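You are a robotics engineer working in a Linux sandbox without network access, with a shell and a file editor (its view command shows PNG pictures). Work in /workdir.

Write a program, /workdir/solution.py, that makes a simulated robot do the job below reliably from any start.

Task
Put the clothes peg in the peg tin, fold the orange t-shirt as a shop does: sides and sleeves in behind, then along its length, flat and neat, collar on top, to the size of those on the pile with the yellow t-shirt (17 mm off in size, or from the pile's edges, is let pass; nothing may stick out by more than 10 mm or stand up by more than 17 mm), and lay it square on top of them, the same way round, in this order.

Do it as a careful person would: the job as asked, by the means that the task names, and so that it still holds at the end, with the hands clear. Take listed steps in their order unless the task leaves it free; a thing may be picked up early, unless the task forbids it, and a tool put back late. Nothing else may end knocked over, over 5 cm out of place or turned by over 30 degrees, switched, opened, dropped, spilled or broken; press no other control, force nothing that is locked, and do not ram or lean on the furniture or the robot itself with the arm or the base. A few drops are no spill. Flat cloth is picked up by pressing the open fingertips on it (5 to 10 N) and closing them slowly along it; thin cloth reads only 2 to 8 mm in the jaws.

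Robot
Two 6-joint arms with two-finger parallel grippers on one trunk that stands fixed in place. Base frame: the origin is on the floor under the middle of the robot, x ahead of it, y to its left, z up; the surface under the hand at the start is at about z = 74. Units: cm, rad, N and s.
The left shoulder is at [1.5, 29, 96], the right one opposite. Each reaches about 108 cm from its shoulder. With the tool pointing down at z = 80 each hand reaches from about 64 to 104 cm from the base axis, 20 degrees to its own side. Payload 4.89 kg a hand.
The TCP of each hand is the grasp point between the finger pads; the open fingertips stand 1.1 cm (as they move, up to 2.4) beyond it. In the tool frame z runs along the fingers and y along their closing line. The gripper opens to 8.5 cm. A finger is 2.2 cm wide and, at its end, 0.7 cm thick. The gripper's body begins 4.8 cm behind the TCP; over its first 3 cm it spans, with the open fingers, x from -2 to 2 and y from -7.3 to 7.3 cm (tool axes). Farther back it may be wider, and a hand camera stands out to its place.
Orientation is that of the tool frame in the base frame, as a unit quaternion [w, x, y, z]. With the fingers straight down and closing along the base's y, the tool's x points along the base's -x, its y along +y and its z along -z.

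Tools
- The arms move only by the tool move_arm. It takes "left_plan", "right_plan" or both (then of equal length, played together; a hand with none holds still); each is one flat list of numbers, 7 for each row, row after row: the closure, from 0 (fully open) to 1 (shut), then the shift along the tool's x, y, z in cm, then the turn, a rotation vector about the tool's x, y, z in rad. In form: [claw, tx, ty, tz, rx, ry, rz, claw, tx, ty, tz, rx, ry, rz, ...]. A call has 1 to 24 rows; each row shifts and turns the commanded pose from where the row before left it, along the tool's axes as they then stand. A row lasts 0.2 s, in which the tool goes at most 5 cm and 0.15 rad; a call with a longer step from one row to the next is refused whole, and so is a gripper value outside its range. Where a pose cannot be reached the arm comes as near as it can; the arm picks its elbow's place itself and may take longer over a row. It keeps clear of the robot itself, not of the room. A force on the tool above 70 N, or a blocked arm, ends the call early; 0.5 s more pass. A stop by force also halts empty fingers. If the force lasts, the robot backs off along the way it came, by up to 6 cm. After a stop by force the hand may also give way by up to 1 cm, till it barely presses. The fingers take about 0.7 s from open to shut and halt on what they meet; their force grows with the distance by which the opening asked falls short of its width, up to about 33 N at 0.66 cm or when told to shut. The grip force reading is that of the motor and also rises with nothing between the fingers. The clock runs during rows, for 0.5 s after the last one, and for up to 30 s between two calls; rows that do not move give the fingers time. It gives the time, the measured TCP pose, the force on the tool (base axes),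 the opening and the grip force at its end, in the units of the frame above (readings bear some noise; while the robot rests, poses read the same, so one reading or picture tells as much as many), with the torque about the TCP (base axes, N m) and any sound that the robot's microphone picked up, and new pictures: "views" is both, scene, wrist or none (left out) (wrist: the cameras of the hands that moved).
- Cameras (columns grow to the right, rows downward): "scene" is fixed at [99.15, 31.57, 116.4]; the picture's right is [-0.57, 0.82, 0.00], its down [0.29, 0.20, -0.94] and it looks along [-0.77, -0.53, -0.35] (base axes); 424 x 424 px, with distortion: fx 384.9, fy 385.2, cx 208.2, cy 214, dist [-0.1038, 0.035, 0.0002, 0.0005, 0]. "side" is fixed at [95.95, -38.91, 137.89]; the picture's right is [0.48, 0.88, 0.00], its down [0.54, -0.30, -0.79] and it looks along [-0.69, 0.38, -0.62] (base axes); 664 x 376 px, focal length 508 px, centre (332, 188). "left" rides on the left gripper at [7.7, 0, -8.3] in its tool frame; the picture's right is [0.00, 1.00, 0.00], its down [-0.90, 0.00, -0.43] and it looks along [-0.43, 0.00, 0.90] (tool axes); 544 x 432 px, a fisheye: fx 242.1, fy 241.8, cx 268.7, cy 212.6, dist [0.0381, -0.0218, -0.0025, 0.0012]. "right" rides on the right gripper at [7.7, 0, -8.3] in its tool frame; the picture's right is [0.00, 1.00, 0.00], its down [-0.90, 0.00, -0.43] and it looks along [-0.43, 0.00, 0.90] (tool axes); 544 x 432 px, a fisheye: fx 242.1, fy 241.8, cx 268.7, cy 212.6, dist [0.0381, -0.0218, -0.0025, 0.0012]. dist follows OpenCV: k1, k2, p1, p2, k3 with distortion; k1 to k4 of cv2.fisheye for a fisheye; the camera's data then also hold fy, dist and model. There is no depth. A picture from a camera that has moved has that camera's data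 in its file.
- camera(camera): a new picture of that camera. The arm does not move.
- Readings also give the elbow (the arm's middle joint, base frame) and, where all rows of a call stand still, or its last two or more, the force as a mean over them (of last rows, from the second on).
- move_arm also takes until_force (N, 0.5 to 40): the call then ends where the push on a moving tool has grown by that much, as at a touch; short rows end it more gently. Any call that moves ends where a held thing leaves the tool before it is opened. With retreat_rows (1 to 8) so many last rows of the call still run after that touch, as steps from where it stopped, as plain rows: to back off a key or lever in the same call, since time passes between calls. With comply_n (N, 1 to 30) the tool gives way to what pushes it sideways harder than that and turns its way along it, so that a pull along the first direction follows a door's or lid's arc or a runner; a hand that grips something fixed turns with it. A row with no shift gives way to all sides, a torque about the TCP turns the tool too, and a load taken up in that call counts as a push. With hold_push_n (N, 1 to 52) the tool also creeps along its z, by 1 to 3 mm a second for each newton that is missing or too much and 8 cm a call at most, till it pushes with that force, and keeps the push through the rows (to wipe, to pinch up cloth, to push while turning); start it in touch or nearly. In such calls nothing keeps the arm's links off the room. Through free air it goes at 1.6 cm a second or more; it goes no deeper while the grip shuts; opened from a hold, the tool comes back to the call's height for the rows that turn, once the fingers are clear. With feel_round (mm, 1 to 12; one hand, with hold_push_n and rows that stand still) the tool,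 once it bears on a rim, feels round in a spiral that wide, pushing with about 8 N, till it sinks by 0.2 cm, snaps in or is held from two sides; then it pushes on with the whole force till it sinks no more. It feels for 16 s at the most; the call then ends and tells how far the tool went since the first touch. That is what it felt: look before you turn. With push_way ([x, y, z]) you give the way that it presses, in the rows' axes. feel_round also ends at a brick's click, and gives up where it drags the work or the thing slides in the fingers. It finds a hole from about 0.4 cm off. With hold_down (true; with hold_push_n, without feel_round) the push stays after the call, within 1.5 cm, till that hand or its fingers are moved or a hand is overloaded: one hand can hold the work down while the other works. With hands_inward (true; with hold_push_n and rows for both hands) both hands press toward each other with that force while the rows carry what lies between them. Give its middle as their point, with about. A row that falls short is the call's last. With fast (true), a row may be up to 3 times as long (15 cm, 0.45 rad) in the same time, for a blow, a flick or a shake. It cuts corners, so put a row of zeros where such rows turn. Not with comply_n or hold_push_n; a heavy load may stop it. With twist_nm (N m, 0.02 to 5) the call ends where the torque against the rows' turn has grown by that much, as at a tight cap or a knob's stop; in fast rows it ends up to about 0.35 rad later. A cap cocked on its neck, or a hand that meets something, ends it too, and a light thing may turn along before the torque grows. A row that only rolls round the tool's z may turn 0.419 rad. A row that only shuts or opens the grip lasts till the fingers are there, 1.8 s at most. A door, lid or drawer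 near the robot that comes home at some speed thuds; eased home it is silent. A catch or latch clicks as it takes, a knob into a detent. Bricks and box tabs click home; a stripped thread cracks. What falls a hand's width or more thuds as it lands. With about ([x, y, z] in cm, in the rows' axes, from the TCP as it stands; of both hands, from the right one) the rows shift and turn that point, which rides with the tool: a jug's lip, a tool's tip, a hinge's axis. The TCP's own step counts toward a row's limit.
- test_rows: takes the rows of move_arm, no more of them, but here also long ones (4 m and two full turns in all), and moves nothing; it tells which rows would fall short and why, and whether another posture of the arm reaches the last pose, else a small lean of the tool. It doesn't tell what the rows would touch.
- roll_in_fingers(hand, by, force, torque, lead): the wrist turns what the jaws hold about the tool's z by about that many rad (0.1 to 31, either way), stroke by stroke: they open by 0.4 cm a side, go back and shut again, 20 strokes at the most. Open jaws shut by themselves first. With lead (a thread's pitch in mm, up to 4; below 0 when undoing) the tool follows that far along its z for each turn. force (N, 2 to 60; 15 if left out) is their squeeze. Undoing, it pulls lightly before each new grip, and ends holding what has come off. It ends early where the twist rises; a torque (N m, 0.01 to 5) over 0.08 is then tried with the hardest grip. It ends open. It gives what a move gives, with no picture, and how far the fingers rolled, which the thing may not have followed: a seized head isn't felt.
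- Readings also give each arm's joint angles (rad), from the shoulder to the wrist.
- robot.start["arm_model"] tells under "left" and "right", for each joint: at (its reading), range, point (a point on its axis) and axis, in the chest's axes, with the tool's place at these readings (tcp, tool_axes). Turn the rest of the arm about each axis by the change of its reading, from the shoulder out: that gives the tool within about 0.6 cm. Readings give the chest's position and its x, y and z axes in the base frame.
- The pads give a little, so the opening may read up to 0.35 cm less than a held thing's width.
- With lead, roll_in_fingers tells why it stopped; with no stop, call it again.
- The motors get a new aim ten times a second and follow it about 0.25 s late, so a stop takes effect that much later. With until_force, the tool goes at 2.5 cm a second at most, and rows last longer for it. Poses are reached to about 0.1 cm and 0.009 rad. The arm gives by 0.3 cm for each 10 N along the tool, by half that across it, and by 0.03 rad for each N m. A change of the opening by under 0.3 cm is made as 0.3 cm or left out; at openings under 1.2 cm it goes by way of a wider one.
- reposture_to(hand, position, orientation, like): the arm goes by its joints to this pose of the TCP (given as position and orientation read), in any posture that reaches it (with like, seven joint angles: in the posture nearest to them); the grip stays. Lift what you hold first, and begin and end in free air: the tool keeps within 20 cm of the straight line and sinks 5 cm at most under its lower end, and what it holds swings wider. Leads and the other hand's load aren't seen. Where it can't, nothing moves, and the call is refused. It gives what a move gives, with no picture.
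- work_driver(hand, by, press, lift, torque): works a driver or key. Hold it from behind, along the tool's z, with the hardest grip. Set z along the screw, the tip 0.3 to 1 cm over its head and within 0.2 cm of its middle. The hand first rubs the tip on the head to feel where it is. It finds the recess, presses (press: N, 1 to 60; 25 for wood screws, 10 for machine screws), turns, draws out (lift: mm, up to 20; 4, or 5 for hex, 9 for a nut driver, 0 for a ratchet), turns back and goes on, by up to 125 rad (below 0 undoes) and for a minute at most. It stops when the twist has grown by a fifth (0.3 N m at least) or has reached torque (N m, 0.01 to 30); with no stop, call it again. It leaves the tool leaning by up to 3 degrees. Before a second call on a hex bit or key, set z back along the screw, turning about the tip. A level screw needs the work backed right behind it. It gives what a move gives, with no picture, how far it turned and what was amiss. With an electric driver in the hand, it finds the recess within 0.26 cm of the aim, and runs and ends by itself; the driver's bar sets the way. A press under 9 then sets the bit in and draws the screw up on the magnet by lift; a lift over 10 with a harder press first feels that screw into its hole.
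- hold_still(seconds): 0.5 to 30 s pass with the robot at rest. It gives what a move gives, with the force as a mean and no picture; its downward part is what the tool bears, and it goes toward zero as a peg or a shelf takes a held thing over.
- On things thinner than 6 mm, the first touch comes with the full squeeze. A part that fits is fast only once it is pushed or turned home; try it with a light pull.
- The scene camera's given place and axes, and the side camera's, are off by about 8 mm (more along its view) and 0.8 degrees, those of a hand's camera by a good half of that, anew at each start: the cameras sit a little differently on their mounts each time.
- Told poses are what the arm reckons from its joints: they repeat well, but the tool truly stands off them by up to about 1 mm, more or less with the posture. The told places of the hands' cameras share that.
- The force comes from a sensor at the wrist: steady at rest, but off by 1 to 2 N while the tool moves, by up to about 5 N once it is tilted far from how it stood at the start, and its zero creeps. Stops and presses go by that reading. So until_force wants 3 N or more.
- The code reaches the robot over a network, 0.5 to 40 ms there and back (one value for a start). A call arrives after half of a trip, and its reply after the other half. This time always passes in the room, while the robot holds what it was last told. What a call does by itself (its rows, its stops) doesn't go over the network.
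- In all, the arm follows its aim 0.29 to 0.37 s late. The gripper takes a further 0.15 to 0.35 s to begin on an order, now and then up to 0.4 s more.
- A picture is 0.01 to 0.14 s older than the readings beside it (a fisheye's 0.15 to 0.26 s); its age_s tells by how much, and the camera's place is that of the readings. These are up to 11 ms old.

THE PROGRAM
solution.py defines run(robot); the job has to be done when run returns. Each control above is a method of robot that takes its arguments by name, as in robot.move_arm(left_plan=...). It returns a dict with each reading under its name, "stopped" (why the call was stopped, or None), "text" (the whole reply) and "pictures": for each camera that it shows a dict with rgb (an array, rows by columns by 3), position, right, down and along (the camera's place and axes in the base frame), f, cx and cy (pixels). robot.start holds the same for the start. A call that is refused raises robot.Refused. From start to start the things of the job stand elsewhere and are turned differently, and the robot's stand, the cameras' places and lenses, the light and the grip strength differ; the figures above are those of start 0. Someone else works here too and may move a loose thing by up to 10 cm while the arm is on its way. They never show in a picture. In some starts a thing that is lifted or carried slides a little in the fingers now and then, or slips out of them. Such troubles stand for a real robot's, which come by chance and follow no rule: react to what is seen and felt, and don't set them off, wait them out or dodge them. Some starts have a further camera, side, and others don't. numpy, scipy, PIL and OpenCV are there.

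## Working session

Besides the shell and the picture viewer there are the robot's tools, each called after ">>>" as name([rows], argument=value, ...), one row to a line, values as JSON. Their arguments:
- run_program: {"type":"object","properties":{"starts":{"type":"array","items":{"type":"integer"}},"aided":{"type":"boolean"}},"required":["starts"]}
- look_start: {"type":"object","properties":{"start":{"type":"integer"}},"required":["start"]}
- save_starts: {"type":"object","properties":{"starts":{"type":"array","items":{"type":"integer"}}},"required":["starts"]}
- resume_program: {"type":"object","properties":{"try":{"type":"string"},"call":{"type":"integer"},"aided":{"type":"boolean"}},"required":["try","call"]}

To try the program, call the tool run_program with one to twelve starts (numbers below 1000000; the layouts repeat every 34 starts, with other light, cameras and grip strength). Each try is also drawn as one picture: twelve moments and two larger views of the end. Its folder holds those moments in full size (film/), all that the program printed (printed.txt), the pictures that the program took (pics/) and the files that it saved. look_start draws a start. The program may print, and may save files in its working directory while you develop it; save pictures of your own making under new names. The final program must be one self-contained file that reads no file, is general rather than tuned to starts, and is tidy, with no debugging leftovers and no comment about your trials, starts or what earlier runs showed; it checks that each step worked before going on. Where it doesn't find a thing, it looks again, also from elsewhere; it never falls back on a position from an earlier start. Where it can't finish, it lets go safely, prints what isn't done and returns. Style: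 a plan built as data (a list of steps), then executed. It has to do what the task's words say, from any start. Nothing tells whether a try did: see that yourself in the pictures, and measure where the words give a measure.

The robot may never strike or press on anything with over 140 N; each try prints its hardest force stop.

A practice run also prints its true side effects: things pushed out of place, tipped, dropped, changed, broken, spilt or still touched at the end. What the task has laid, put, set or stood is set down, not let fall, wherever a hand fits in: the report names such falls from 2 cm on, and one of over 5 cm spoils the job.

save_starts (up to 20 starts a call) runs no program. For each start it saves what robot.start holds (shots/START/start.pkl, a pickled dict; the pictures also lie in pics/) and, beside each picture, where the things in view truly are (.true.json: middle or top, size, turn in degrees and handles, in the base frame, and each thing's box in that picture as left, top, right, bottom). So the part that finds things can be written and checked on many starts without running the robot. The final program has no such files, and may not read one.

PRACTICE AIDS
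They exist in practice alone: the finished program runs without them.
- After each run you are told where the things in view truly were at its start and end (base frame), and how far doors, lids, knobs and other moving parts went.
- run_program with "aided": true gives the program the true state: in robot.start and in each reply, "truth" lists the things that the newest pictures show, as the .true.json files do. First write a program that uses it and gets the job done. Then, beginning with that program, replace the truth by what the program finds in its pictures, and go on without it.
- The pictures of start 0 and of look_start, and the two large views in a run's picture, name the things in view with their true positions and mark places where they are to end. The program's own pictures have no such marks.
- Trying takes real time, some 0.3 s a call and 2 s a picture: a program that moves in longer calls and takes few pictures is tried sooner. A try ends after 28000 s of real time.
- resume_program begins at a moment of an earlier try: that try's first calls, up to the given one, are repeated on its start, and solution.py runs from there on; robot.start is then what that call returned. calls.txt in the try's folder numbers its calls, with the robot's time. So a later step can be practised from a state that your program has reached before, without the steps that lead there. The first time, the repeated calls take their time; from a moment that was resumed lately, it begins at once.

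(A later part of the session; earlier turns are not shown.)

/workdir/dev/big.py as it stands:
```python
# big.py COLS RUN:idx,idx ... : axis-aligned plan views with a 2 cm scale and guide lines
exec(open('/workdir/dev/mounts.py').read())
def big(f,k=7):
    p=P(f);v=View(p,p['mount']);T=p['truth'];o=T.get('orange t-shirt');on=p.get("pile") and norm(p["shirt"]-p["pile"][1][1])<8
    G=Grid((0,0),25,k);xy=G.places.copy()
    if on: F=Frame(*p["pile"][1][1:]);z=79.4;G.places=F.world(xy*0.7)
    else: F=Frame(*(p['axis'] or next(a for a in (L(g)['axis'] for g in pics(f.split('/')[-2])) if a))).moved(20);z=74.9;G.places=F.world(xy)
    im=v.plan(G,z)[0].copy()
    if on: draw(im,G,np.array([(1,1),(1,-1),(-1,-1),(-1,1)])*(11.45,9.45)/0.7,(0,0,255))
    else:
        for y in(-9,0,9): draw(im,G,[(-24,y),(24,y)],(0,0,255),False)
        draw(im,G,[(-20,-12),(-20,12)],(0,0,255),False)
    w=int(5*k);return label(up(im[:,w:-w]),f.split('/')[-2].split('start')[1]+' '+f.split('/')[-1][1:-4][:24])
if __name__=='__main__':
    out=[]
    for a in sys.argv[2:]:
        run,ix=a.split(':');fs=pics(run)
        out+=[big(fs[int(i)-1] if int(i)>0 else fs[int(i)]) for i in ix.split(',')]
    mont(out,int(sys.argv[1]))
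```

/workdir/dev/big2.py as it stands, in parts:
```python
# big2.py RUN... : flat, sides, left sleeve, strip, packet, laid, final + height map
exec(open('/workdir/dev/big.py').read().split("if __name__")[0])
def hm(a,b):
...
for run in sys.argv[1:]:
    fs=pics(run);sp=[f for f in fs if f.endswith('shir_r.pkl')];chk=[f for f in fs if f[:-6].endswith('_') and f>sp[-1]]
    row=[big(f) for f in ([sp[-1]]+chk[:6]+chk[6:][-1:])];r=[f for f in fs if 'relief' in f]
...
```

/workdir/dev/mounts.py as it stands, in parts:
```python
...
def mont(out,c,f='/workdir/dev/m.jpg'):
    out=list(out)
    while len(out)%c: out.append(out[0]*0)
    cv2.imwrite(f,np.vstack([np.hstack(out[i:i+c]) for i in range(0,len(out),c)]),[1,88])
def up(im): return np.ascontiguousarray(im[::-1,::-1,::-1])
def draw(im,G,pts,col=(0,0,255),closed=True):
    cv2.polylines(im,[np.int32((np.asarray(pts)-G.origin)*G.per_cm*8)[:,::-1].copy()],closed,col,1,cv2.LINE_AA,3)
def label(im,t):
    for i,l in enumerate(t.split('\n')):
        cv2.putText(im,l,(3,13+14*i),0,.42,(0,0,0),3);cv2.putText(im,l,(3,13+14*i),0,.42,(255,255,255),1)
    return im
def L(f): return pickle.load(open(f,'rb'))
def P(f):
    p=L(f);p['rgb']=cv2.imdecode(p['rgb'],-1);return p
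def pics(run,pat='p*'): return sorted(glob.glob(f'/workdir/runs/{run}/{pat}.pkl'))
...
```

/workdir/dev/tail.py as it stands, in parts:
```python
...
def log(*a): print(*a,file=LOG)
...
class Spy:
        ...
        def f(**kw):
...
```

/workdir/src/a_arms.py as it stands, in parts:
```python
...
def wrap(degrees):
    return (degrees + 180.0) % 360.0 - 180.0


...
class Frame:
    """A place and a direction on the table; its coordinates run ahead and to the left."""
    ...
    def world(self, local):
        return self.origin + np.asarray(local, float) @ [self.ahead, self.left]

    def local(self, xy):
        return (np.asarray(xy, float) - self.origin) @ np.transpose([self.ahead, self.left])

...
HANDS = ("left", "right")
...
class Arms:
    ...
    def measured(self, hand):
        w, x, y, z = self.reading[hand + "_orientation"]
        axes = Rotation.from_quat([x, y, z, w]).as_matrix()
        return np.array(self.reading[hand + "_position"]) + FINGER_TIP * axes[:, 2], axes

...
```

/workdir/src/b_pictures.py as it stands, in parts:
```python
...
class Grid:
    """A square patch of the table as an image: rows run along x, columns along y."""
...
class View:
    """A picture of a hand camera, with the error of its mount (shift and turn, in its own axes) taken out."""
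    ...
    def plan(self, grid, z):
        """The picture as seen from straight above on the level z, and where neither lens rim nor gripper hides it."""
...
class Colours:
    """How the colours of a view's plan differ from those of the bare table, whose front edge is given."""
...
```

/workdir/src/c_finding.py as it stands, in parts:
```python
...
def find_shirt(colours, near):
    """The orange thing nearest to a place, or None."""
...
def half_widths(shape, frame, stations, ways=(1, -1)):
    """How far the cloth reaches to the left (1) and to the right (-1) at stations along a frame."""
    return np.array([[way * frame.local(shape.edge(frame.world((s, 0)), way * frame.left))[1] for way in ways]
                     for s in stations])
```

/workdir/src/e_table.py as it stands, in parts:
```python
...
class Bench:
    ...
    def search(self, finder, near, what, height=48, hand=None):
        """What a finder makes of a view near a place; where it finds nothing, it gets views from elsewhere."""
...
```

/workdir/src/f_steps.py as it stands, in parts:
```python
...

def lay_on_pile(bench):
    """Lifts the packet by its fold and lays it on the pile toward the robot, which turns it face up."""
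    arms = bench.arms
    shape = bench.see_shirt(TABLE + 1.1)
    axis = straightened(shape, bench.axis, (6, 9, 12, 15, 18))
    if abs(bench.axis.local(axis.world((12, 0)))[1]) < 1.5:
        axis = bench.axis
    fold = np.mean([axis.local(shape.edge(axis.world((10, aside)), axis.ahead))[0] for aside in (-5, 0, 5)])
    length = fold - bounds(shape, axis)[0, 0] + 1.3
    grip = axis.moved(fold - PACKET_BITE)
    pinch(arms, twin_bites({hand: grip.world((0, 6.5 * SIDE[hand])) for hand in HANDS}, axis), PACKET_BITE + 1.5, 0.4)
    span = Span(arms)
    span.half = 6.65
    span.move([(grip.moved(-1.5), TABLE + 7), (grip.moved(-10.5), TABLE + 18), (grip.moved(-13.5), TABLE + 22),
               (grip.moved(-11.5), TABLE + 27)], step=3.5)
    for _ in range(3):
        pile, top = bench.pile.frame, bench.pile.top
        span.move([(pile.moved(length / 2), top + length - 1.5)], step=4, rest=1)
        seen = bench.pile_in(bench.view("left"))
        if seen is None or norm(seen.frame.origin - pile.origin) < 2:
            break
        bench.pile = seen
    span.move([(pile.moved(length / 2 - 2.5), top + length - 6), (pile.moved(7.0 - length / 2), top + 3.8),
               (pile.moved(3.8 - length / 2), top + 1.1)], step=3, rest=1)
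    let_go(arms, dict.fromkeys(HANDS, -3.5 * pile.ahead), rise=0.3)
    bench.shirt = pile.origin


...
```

```bash
cd /workdir; cat > dev/endt.py <<'E'
exec(open('/workdir/dev/mounts.py').read());import re
for d in sum((sorted(glob.glob(f'/workdir/runs/{a}_*')) for a in sys.argv[1:]),[]):
    run=d.split('/')[-1];s=open(d+'/log.txt').read();m=re.search(r'MEASURE (.*?)\|',s);v=re.search(r'variant (.*)',s)
    if not m: continue
    T=L(pics(run)[-1])['truth'];o=T['orange t-shirt'];y=T.get('folded yellow t-shirt');F=Frame(y['centre'][:2],y['yaw']+90)
    c=F.local(np.array(o['corners'])[:,:2]);pl=L(pics(run)[-1])['pile'];E=Frame(*pl[1][1:])
    print(run[9:],v and v[1],m[1],'| top',o['top_z'],'c',*[f'({a:.1f},{b:.1f})' for a,b in c],'neck',F.local(o['neck'][:2]).round(1),o['neck'][2],'hem',*[f'({a:.1f},{b:.1f})' for a,b in F.local(np.array(o['own_corners'])[:2,:2])],'est',F.local(E.origin).round(1),round(wrap(E.angle-F.angle)))
E
python3 dev/endt.py 046 049 050
```

```text
342 0 x -12.1..10.4 y -8.4..9.9 size 22.5x18.3  | top 82.3 c (-11.4,-7.1) (9.7,-7.4) (6.6,9.3) (-11.6,7.7) neck [9.6 0.4] 78.3 hem (6.5,3.6) (6.3,-3.4) est [0.1 0. ] 1
345 1 x -11.1..11.9 y -9.1..9.8 size 23.0x18.9  | top 81.5 c (-9.8,-7.8) (10.5,-8.6) (10.7,8.3) (-10.2,7.6) neck [11.6 -0.8] 78.0 hem (7.2,4.5) (7.6,-2.4) est [0.1 0.1] 1
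346 0 x -12.0..10.5 y -10.5..8.8 size 22.5x19.4  | top 81.7 c (-11.4,-8.0) (8.8,-10.0) (9.4,7.8) (-10.0,8.6) neck [ 9.9 -2. ] 78.3 hem (6.4,3.2) (7.6,-1.7) est [0.1 0.2] 1
347 1 x -10.9..11.7 y -9.0..9.3 size 22.6x18.3  | top 81.7 c (-10.2,-8.0) (12.1,-6.2) (10.0,8.6) (-9.3,8.5) neck [11.1 -1. ] 78.3 hem (7.5,3.2) (6.9,-2.7) est [0.2 0.3] 0
352 1 x -12.0..12.0 y -9.1..10.2 size 24.0x19.2  | top 81.7 c (-10.6,8.3) (-10.1,-7.1) (10.7,-7.5) (9.7,8.3) neck [11.6 -0.4] 78.4 hem (4.8,5.1) (5.0,-2.3) est [0.1 0.1] 2
355 1 x -11.1..10.7 y -8.2..10.8 size 21.8x19.0  | top 82.3 c (-10.9,8.1) (-10.5,-7.6) (9.1,-7.6) (7.2,9.6) neck [9.  1.2] 78.4 hem (7.7,5.9) (7.1,-1.0) est [ 0.2 -0. ] 0
368 0 x -11.5..11.0 y -10.4..9.1 size 22.4x19.5  | top 81.7 c (-10.7,6.5) (-10.6,-8.0) (9.4,-10.3) (10.0,8.4) neck [10.6 -1.5] 78.3 hem (7.9,1.3) (6.4,-2.8) est [ 0.1 -0.2] 0
369 0 x -11.2..12.3 y -9.2..10.4 size 23.5x19.5  | top 82.1 c (-10.5,7.9) (-9.9,-6.5) (10.2,-8.3) (9.6,10.3) neck [11.7  1.4] 78.4 hem (5.4,4.4) (7.3,-3.0) est [0.1 0.2] 2
455 1 x -11.4..10.3 y -9.7..9.4 size 21.7x19.1  | top 81.9 c (-11.1,7.3) (-11.1,-7.5) (8.6,-9.4) (7.9,9.5) neck [ 9.7 -1.2] 78.3 hem (7.9,0.9) (7.4,-1.2) est [-0.1 -0.1] 1
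457 0 x -10.4..10.9 y -11.4..10.3 size 21.3x21.7  | top 82.0 c (-8.9,9.4) (-7.3,-5.6) (11.8,-6.8) (12.1,9.4) neck [11.7 -1.5] 77.7 hem (9.1,4.9) (8.6,-3.2) est [1.6 1.7] 4
460 1 x -10.3..11.2 y -9.2..8.6 size 21.5x17.7  | top 81.9 c (-10.0,7.3) (-10.0,-7.7) (11.9,-6.8) (9.8,8.6) neck [10.8 -1.3] 78.3 hem (7.5,1.6) (5.6,-7.3) est [0.2 0.2] 0
463 0 x -11.5..10.8 y -9.9..9.6 size 22.4x19.5  | top 81.4 c (-10.1,-7.9) (9.4,-9.0) (7.2,9.9) (-11.1,7.4) neck [10.3 -0.4] 78.3 hem (7.8,4.4) (7.7,-2.6) est [-0.1 -0.1] 0
464 1 x -11.3..11.1 y -8.6..9.3 size 22.4x17.9  | top 81.8 c (-10.0,8.6) (-10.6,-7.4) (9.3,-8.4) (8.4,8.8) neck [10.6 -1.4] 78.4 hem (5.1,1.6) (5.5,-3.3) est [0.2 0.1] 1
465 1 x -11.6..11.9 y -9.1..10.8 size 23.4x19.9  | top 81.7 c (-11.3,6.7) (-9.7,-6.4) (11.8,-7.5) (7.6,11.0) neck [11.3  2. ] 78.3 hem (6.8,1.1) (6.3,-3.7) est [ 0. -0.] 1
466 0 x -11.3..11.8 y -9.5..9.4 size 23.0x18.9  | top 81.3 c (-10.2,-7.5) (11.0,-8.2) (10.3,8.9) (-10.7,8.6) neck [11.1 -0.2] 78.3 hem (7.2,4.3) (7.0,-3.4) est [-0.   0.2] 1
467 1 x -12.0..11.7 y -9.3..9.9 size 23.8x19.2  | top 81.7 c (-9.7,-7.0) (10.0,-7.3) (10.8,9.0) (-11.4,7.4) neck [10.8  3.4] 78.3 hem (8.2,1.7) (8.5,-3.2) est [0.  1.1] -4
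469 0 x -10.2..12.2 y -9.5..9.1 size 22.4x18.7  | top 81.9 c (-8.9,8.2) (-9.3,-8.9) (13.0,-6.9) (10.7,8.7) neck [12.1 -1.8] 77.2 hem (7.8,3.6) (8.1,-3.5) est [0.1 0.1] 0
304 None x -11.6..10.7 y -9.6..11.1 size 22.3x20.7  | top 81.3 c (-10.7,-8.1) (10.3,-5.9) (9.3,10.2) (-11.0,9.1) neck [ 9.5 -0.7] 78.3 hem (10.0,8.1) (7.5,-3.9) est [0.  0.1] 1
457 None x -11.2..10.6 y -10.2..8.5 size 21.8x18.8  | top 81.8 c (-8.9,8.7) (-8.8,-4.7) (11.6,-7.6) (11.6,10.8) neck [12.8  1. ] 76.2 hem (9.5,3.1) (8.4,-2.1) est [1.6 1.7] 5
473 None x -10.7..11.8 y -11.4..10.4 size 22.5x21.8  | top 81.6 c (-8.7,8.7) (-7.3,-7.9) (12.6,-9.3) (11.0,9.6) neck [13.3 -0.4] 76.0 hem (9.1,4.6) (11.1,-4.1) est [1.5 0.4] 12
```

```bash
cd /workdir; cat > dev/t.py <<'E'
exec(open('/workdir/dev/big.py').read().split("if __name__")[0])
out=[]
for run in ['049_start465','049_start463','049_start466','049_start455','049_start467','050_start304']:
    fs=pics(run);h=[f for f in fs if 'lay_on_pile' in f];i=fs.index(h[-1]);pre=[f for f in fs[:fs.index(h[0])] if f[:-6].endswith('_')]
    a=[cv2.resize(P(f)['rgb'][130:432,120:420,::-1],(350,350)) for f in h[-2:]]
    out+=[big(pre[-2]),big(pre[-1]),*[x[:,35:-34] for x in a],big(fs[i+1]),big(fs[-3])]
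h=out[0].shape;out=[cv2.resize(x,(h[1],h[0])) for x in out]
mont(out,6)
E
python3 dev/t.py
```

```text
(no output)
```

View /workdir/dev/m.jpg

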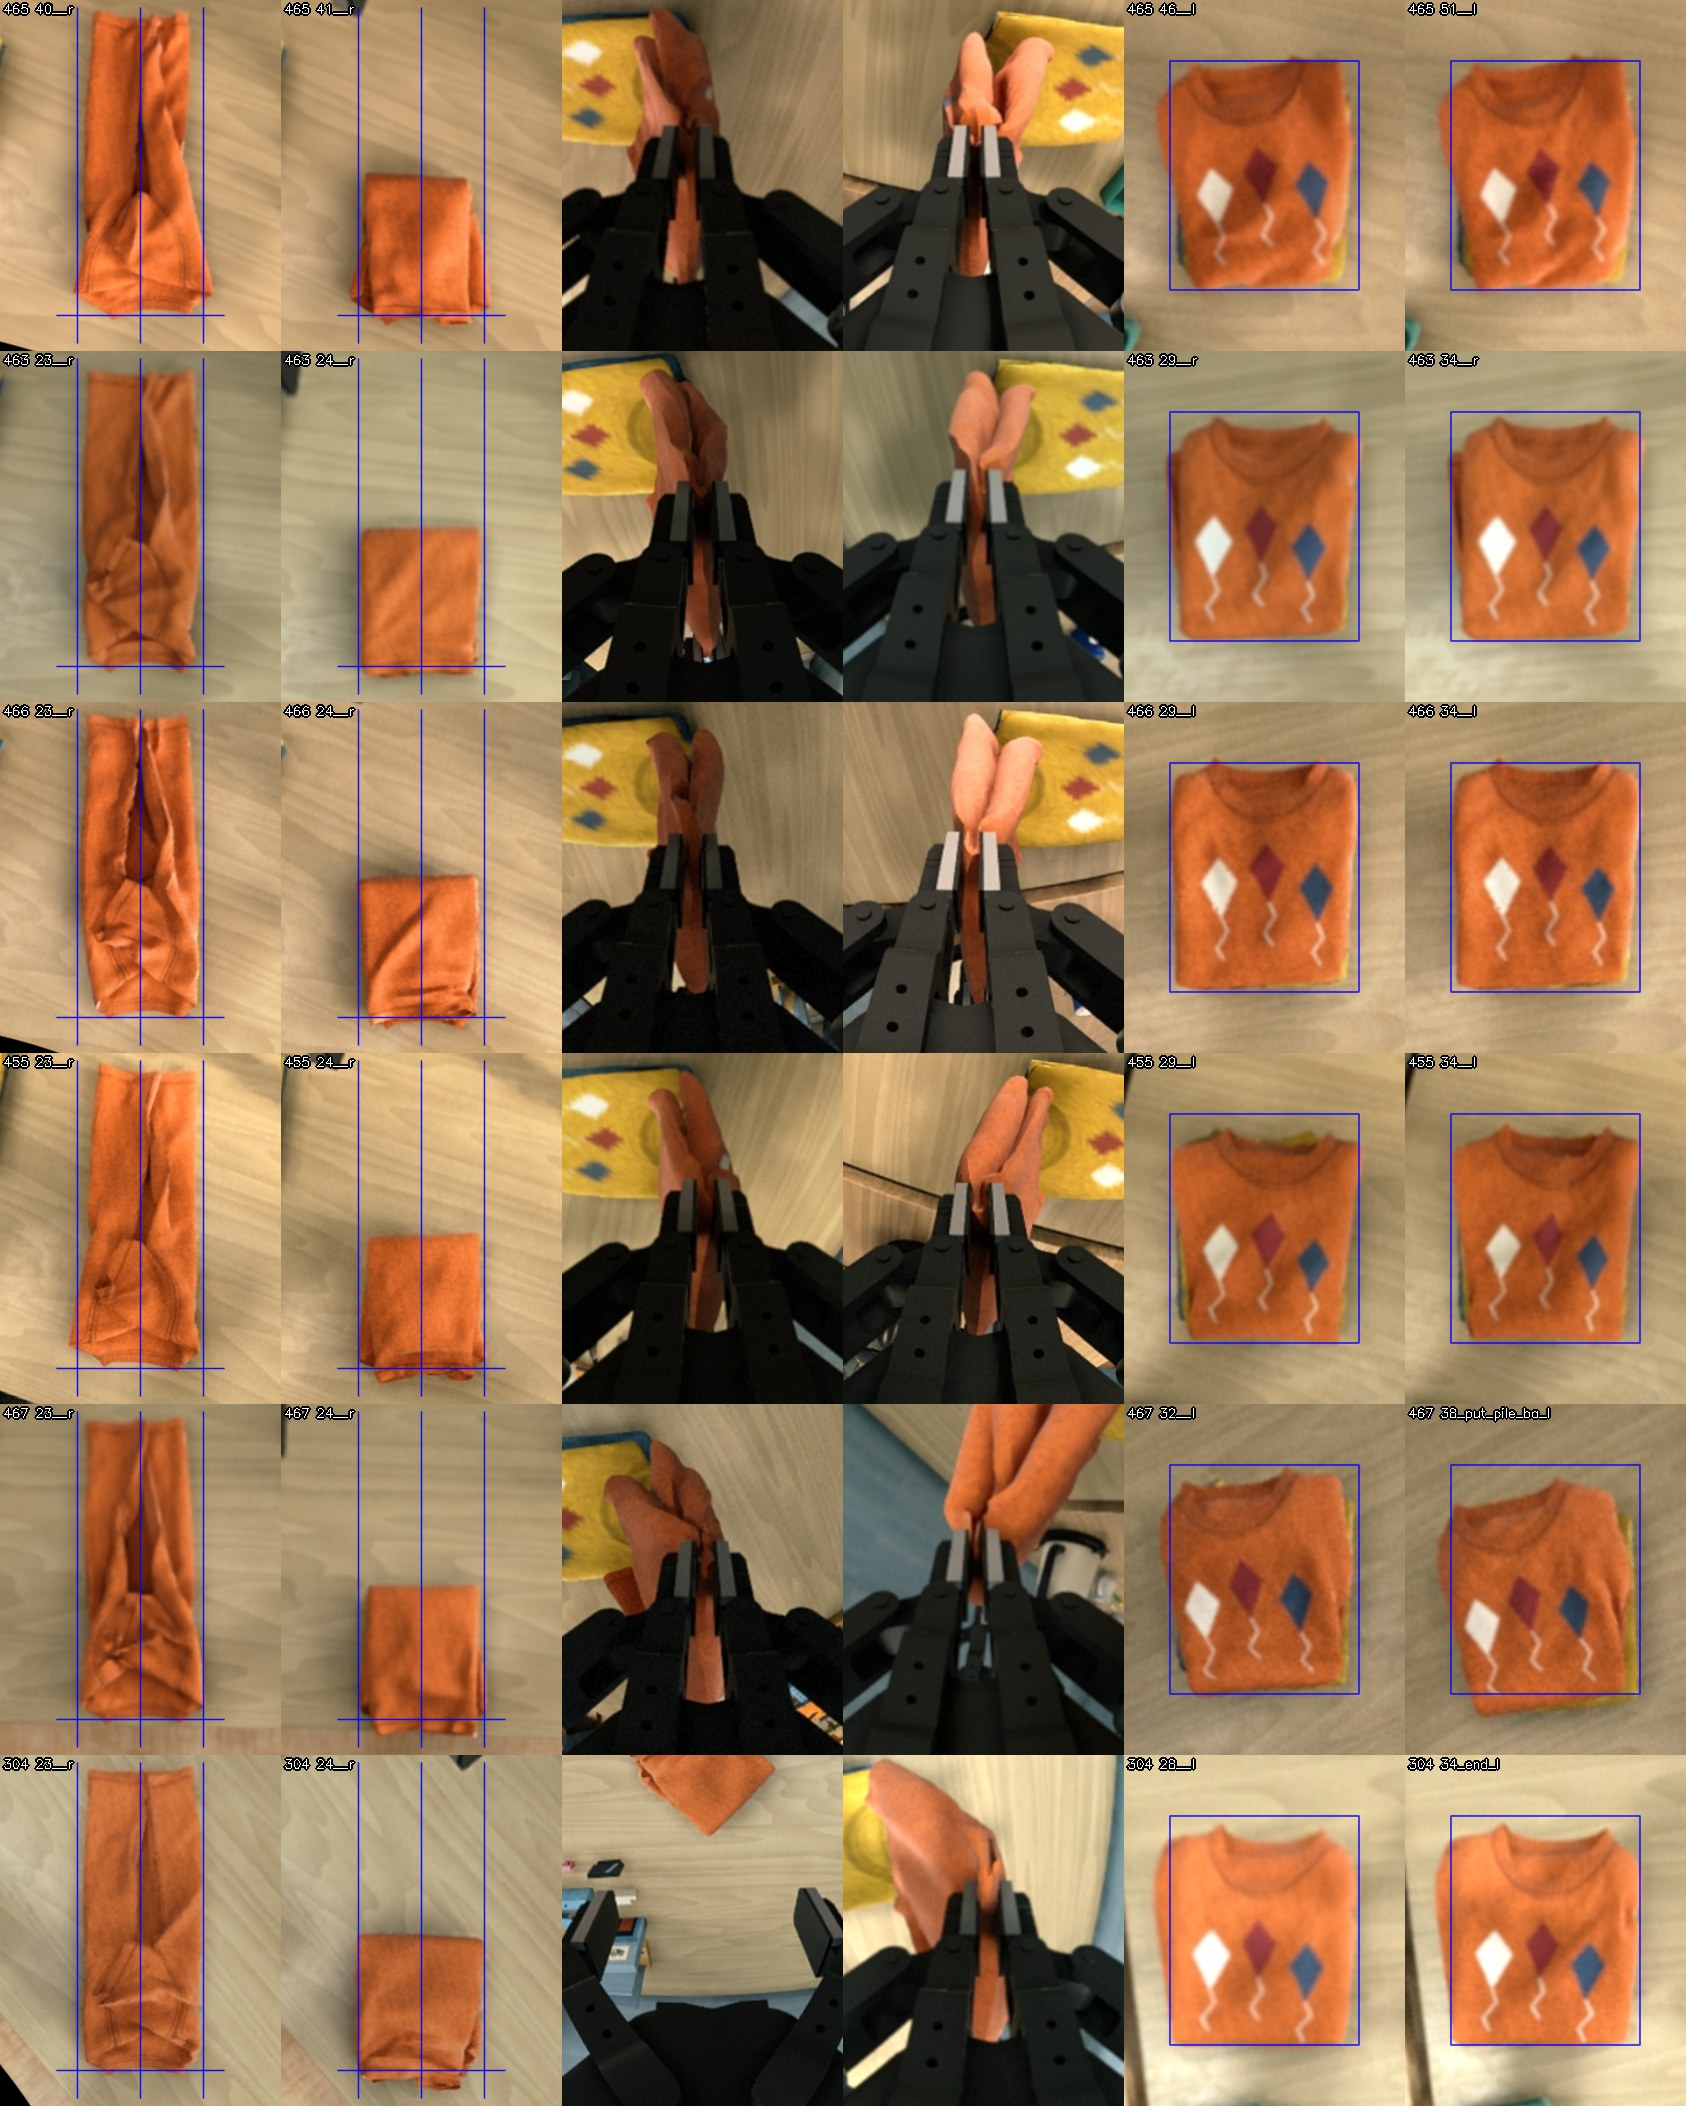

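```bash
cd /workdir; cat > dev/wid.py <<'E'
exec(open('/workdir/dev/mounts.py').read());import re
def sh(f,c,z):
    p=P(f);return find_shirt(Colours(View(p,p['mount']),Frame(*p['edge']),Grid(c,30,5),z),c),p
for d in sum((sorted(glob.glob(f'/workdir/runs/{a}_*')) for a in sys.argv[1:]),[]):
    run=d.split('/')[-1];s=open(d+'/log.txt').read();v=re.search(r'variant (.*)',s)
    if 'MEASURE' not in s: continue
    fs=pics(run);h=[f for f in fs if 'lay_on_pile' in f];pre=[f for f in fs[:fs.index(h[0])] if f[:-6].endswith('_')];post=[f for f in fs[fs.index(h[-1]):] if f[:-6].endswith('_')]
    A=Frame(*L(pre[-1])['axis']);a,_=sh(pre[-2],A.world((20,0)),74.9);F=Frame(*L(post[0])['pile'][1][1:]);b,p=sh(post[-1],F.origin,79.4)
    flat,_=sh([f for f in fs if f.endswith('shir_r.pkl')][-1],A.world((20,0)),74.4);loc=A.local(flat.outline);sl=[(loc[:,1]*w).max() for w in(1,-1)]
    st=[3.5,7,11,15,18];Ha=half_widths(a,A,st+[25,33,40]);Hb=half_widths(b,F,[10.5-x for x in st]);r=L(h[-1])['reading']
    ln=[np.degrees(np.arccos(-Rotation.from_quat(np.roll(r[k+'_orientation'],-1)).as_matrix()[2,2])) for k in HANDS]
    f=lambda x:' '.join(f'{q:4.1f}' for q in x)
    print(run[9:],'v',v and v[1],'sleeves',f(sl),'| strip',f(Ha.sum(1)),'| pile',f(Hb.sum(1)),'| off',f((Hb[:,0]-Hb[:,1])[[0,2,4]]/2),'| lean',np.round(ln))
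E
python3 dev/wid.py 046 049 050
```

```text
342 v 0 sleeves 20.6 24.0 | strip 15.8 15.6 14.1 14.7 15.1 15.2 15.1 14.4 | pile 17.0 17.5 17.0 16.3 15.4 | off  0.8  0.8  0.6 | lean [16.  0.]
345 v 1 sleeves 21.3 24.2 | strip 14.9 14.2 14.6 15.3 15.9 16.2 15.8 15.2 | pile 17.5 18.6 18.1 16.7 15.9 | off  0.0  0.4 -0.1 | lean [0. 0.]
346 v 0 sleeves 20.0 24.3 | strip 17.2 16.9 16.1 15.8 15.9 15.7 16.2 15.6 | pile 18.2 18.4 17.5 16.7 16.4 | off -1.3 -0.5  0.4 | lean [10. 14.]
347 v 1 sleeves 18.9 23.7 | strip 16.1 16.4 16.4 16.2 16.1 16.5 16.0 15.3 | pile 17.6 18.1 17.5 16.9 16.7 | off -0.0  0.2  0.2 | lean [0. 0.]
352 v 1 sleeves 19.3 19.7 | strip 16.3 17.0 15.5 15.2 15.7 14.6 15.0 14.1 | pile 17.8 18.9 18.5 16.6 16.1 | off  0.0  0.8  0.7 | lean [ 0. 12.]
355 v 1 sleeves 25.0 24.2 | strip 15.1 15.4 15.6 15.8 15.9 15.3 14.3 13.8 | pile 17.2 18.8 17.9 17.3 16.7 | off  0.9  1.4  0.7 | lean [ 0. 40.]
368 v 0 sleeves 20.6 25.0 | strip 16.6 16.4 15.2 15.4 15.6 15.7 15.4 14.3 | pile 19.3 19.0 17.0 16.3 15.7 | off -0.7 -0.7 -0.6 | lean [ 8. 26.]
369 v 0 sleeves 19.4 21.5 | strip 17.0 16.6 15.6 14.8 14.6 13.7 13.6 12.7 | pile 19.4 18.8 17.0 16.1 16.1 | off  0.6  0.7  0.3 | lean [ 6. 26.]
455 v 1 sleeves 19.2 24.2 | strip 18.3 17.3 16.6 15.9 15.1 15.2 15.1 14.4 | pile 19.0 18.1 17.3 15.9 14.8 | off -0.1  0.1 -0.2 | lean [ 0. 10.]
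457 v 0 sleeves 19.6 20.5 | strip 15.4 14.6 14.9 14.8 14.4 13.4 12.2 11.8 | pile 19.5 21.5 20.3 18.1 16.1 | off -0.0  0.6  1.3 | lean [ 2. 50.]
460 v 1 sleeves 19.3 24.4 | strip 17.7 16.6 16.1 15.6 16.0 15.8 15.4 15.0 | pile 17.2 17.3 16.8 16.4 16.6 | off -0.3 -0.5  0.1 | lean [ 0. 12.]
463 v 0 sleeves 24.5 23.6 | strip 15.2 15.8 16.2 16.4 16.8 16.6 16.0 15.4 | pile 19.3 19.1 18.4 17.4 16.7 | off -0.1  0.1  0.1 | lean [4. 0.]
464 v 1 sleeves 18.9 23.9 | strip 16.4 16.3 16.3 16.0 15.7 15.2 14.7 13.1 | pile 17.4 16.9 17.1 17.1 17.2 | off  0.3  0.7  0.4 | lean [0. 0.]
465 v 1 sleeves 20.3 19.9 | strip 19.6 18.0 16.0 15.8 15.2 14.2 14.3 13.9 | pile 18.9 19.7 18.2 16.7 14.3 | off  1.1  0.2  0.1 | lean [0. 0.]
466 v 0 sleeves 24.7 23.4 | strip 15.1 16.0 16.4 16.7 16.9 16.3 15.1 14.7 | pile 18.6 18.4 18.0 17.4 16.8 | off -0.1  0.1  0.5 | lean [0. 0.]
467 v 1 sleeves 24.2 23.0 | strip 17.7 17.1 15.7 15.1 15.6 15.5 14.9 14.1 | pile 17.9 19.3 18.2 16.5 15.7 | off  1.0  0.3  0.3 | lean [14. 44.]
469 v 0 sleeves 19.5 24.8 | strip 15.5 16.3 16.5 16.2 16.4 16.7 16.1 15.2 | pile 18.0 18.5 16.7 16.9 16.6 | off -0.4 -0.8 -0.5 | lean [0. 0.]
304 v None sleeves 20.3 23.7 | strip 16.8 16.5 16.6 16.6 17.0 17.2 16.5 15.4 | pile 19.7 20.5 20.1 19.3 18.4 | off  0.8  0.6  0.4 | lean [24. 52.]
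457 v None sleeves 19.5 20.5 | strip 17.1 15.9 14.3 14.5 14.3 13.5 12.7 12.6 | pile 18.2 17.7 16.5 15.4 14.7 | off  0.5  0.8  1.3 | lean [ 4. 52.]
473 v None sleeves 16.5 23.3 | strip 16.5 16.7 16.4 17.3 17.4 16.7 15.2 14.5 | pile 19.6 20.4 18.7 18.6 18.2 | off  0.0  0.4  0.5 | lean [10. 48.]
```

```bash
cd /workdir; sed -n '/== 8/,$p' runs/050_start473/log.txt | grep -v "^ *l:z\|set_down\|let_go" | cut -c1-200 | grep -v "relief\|pat_flat" | head -70; cat > dev/t.py <<'E'
exec(open('/workdir/dev/mounts.py').read())
out=[]
for f in [f for f in pics('050_start473') if 'pile' in f or 'end_' in f]:
    p=P(f);v=View(p,p['mount']);G=Grid((98,10),25,5);im=v.plan(G,78)[0].copy();y=p['truth'].get('folded yellow t-shirt');b=p['truth'].get('folded blue t-shirt')
    for t,c in((y,(255,0,0)),(b,(0,0,255))):
        if t: draw(im,G,Frame(t['centre'][:2],t['yaw']+90).world(np.array([(1,1),(1,-1),(-1,-1),(-1,1)])*(11.45,9.45)),c)
    out.append(label(up(im),f.split('/')[-1]+'\n'+str(y and (y['centre'],y['yaw']))))
mont(out,5)
E
python3 dev/t.py
```

```text
== 8 bring the pile within reach
[315] 615.7s draw_pile_near
   pic p37_draw_pile_n_l
   find_pile -> P(F([108.0, 11.6],21.9),[21.5, 17.3, 77.9])
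   shortfall -> [-17.74, -7.99]
   shortfall -> [-17.74, -7.99]
TXT 320 stopped in row 12 (left hand): the force on the tool changed[-1.7, -1.5, 2.8][0.3, 0.4, -0.2][99.84, 8.45, 79.55][62.0, -33.73, 106.38]
   pic p38_draw_pile_n_l
   find_pile -> P(F([88.4, 5.1],37.1),[21.5, 17.3, 77.9])
 shortfall -> [-0.42, -0.22]
== 8 bring the pile within reach
[331] 644.8s draw_pile_near
   pic p39_draw_pile_n_l
   find_pile -> P(F([88.4, 5.1],37.0),[21.5, 17.3, 77.9])
   shortfall -> [-0.42, -0.22]
   shortfall -> [-0.42, -0.22]
TXT 336 stopped in row 10 (left hand): the force on the tool changed[-0.8, -0.6, 2.0][-0.1, 0.8, -0.5][87.51, 4.71, 79.39][62.06, -37.39, 106.43]
   pic p40_draw_pile_n_l
   find_pile -> P(F([87.3, 4.8],37.2),[21.5, 17.3, 77.9])
 shortfall -> [-0.0, -0.0]
== 9 lay the shirt on the pile
[340] 657.7s lay_on_pile
   pic p41_lay_on_pile_r
   see_shirt -> S([74.9, -31.9],351)
   straightened -> F([68.8, -39.1],49.8)
  [342] 659.9s pinch {l:B([74.7, -22.8],out47) r:B([84.2, -31.7],out47)} 5.00 0.40
     easiest_axes -> {l:yaw-43,lean8 r:yaw137,lean0}
   pic p42_lay_on_pile_l
   find_pile -> P(F([87.4, 5.1],37.2),[21.5, 17.3, 77.9])
 pic p43__l
 see_shirt -> S([87.4, 5.5],412,UP)
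 on_pile_within -> True
== 10 have the shirt lie flat and square
TXT 362 stopped in row 10 (left hand): the force on the tool changed[-0.4, -0.3, 3.2][-0.6, 0.4, -0.5][91.44, 2.9, 81.86][61.99, -31.23, 106.47]
TXT 366 stopped in row 10 (left hand): the force on the tool changed[-0.1, -0.1, 3.1][-0.6, 0.3, -0.5][89.28, 7.61, 81.49][61.99, -31.23, 106.47]
TXT 370 stopped in row 10 (left hand): the force on the tool changed[-0.7, 0.2, 3.1][-0.4, 0.5, -0.6][87.87, 0.33, 81.67][61.98, -31.26, 106.46]
TXT 374 stopped in row 10 (left hand): the force on the tool changed[-0.5, -0.8, 3.5][0.4, 0.4, -0.3][93.24, 6.37, 81.83][61.98, -31.26, 106.46]
 pic p48__l
 see_shirt -> S([87.5, 5.5],414,UP)
 on_pile_within -> True
[381] 730.4s put_pile_back
   pile_is_home -> False
TXT 384 stopped in row 5 (left hand): the force on the tool changed [-1.6, 0.7, 2.6][-0.1, 0.7, -0.6][80.68, 2.16, 77.62][62.01, -37.15, 106.42]
   pic p49_put_pile_ba_l
   see_shirt -> S([94.7, 8.5],403,UP)
 pile_is_home -> False
[393] 756.1s put_pile_back
   pile_is_home -> False
TXT 396 stopped in row 4 (left hand): the force on the tool changed [-1.4, 1.0, 3.9][-0.8, 0.3, -0.4][83.83, 4.91, 77.71][61.92, -33.43, 106.55]
   pic p50_put_pile_ba_l
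   see_shirt -> S([98.3, 10.1],395,UP)
 pile_is_home -> False
[405] 779.2s put_pile_back
   pile_is_home -> False
TXT 408 stopped in row 5 (left hand): the force on the tool changed [-0.9, 0.8, 3.8][-0.1, 0.2, -0.3][88.54, 6.53, 77.88][61.85, -31.88, 106.44]
   pic p51_put_pile_ba_l
   see_shirt -> S([103.1, 11.6],384,UP)
 pile_is_home -> False
   pic p52_end_l
   half_widths -> [[10.2, 7.9], [10.2, 9.1], [9.6, 10.2], [9.2, 11.2], [8.8, 10.5]]
MEASURE x -10.7..11.8 y -11.4..10.4 size 22.5x21.8 | L [10.2, 10.2, 9.6, 9.2, 8.8] R [7.9, 9.1, 10.2, 11.2, 10.5] back [-9.6, -10.4, -10.5] front [11.8, 9.7]
RELIEF [80.4, 80.7, 80.8]
1798449267.6694474
```

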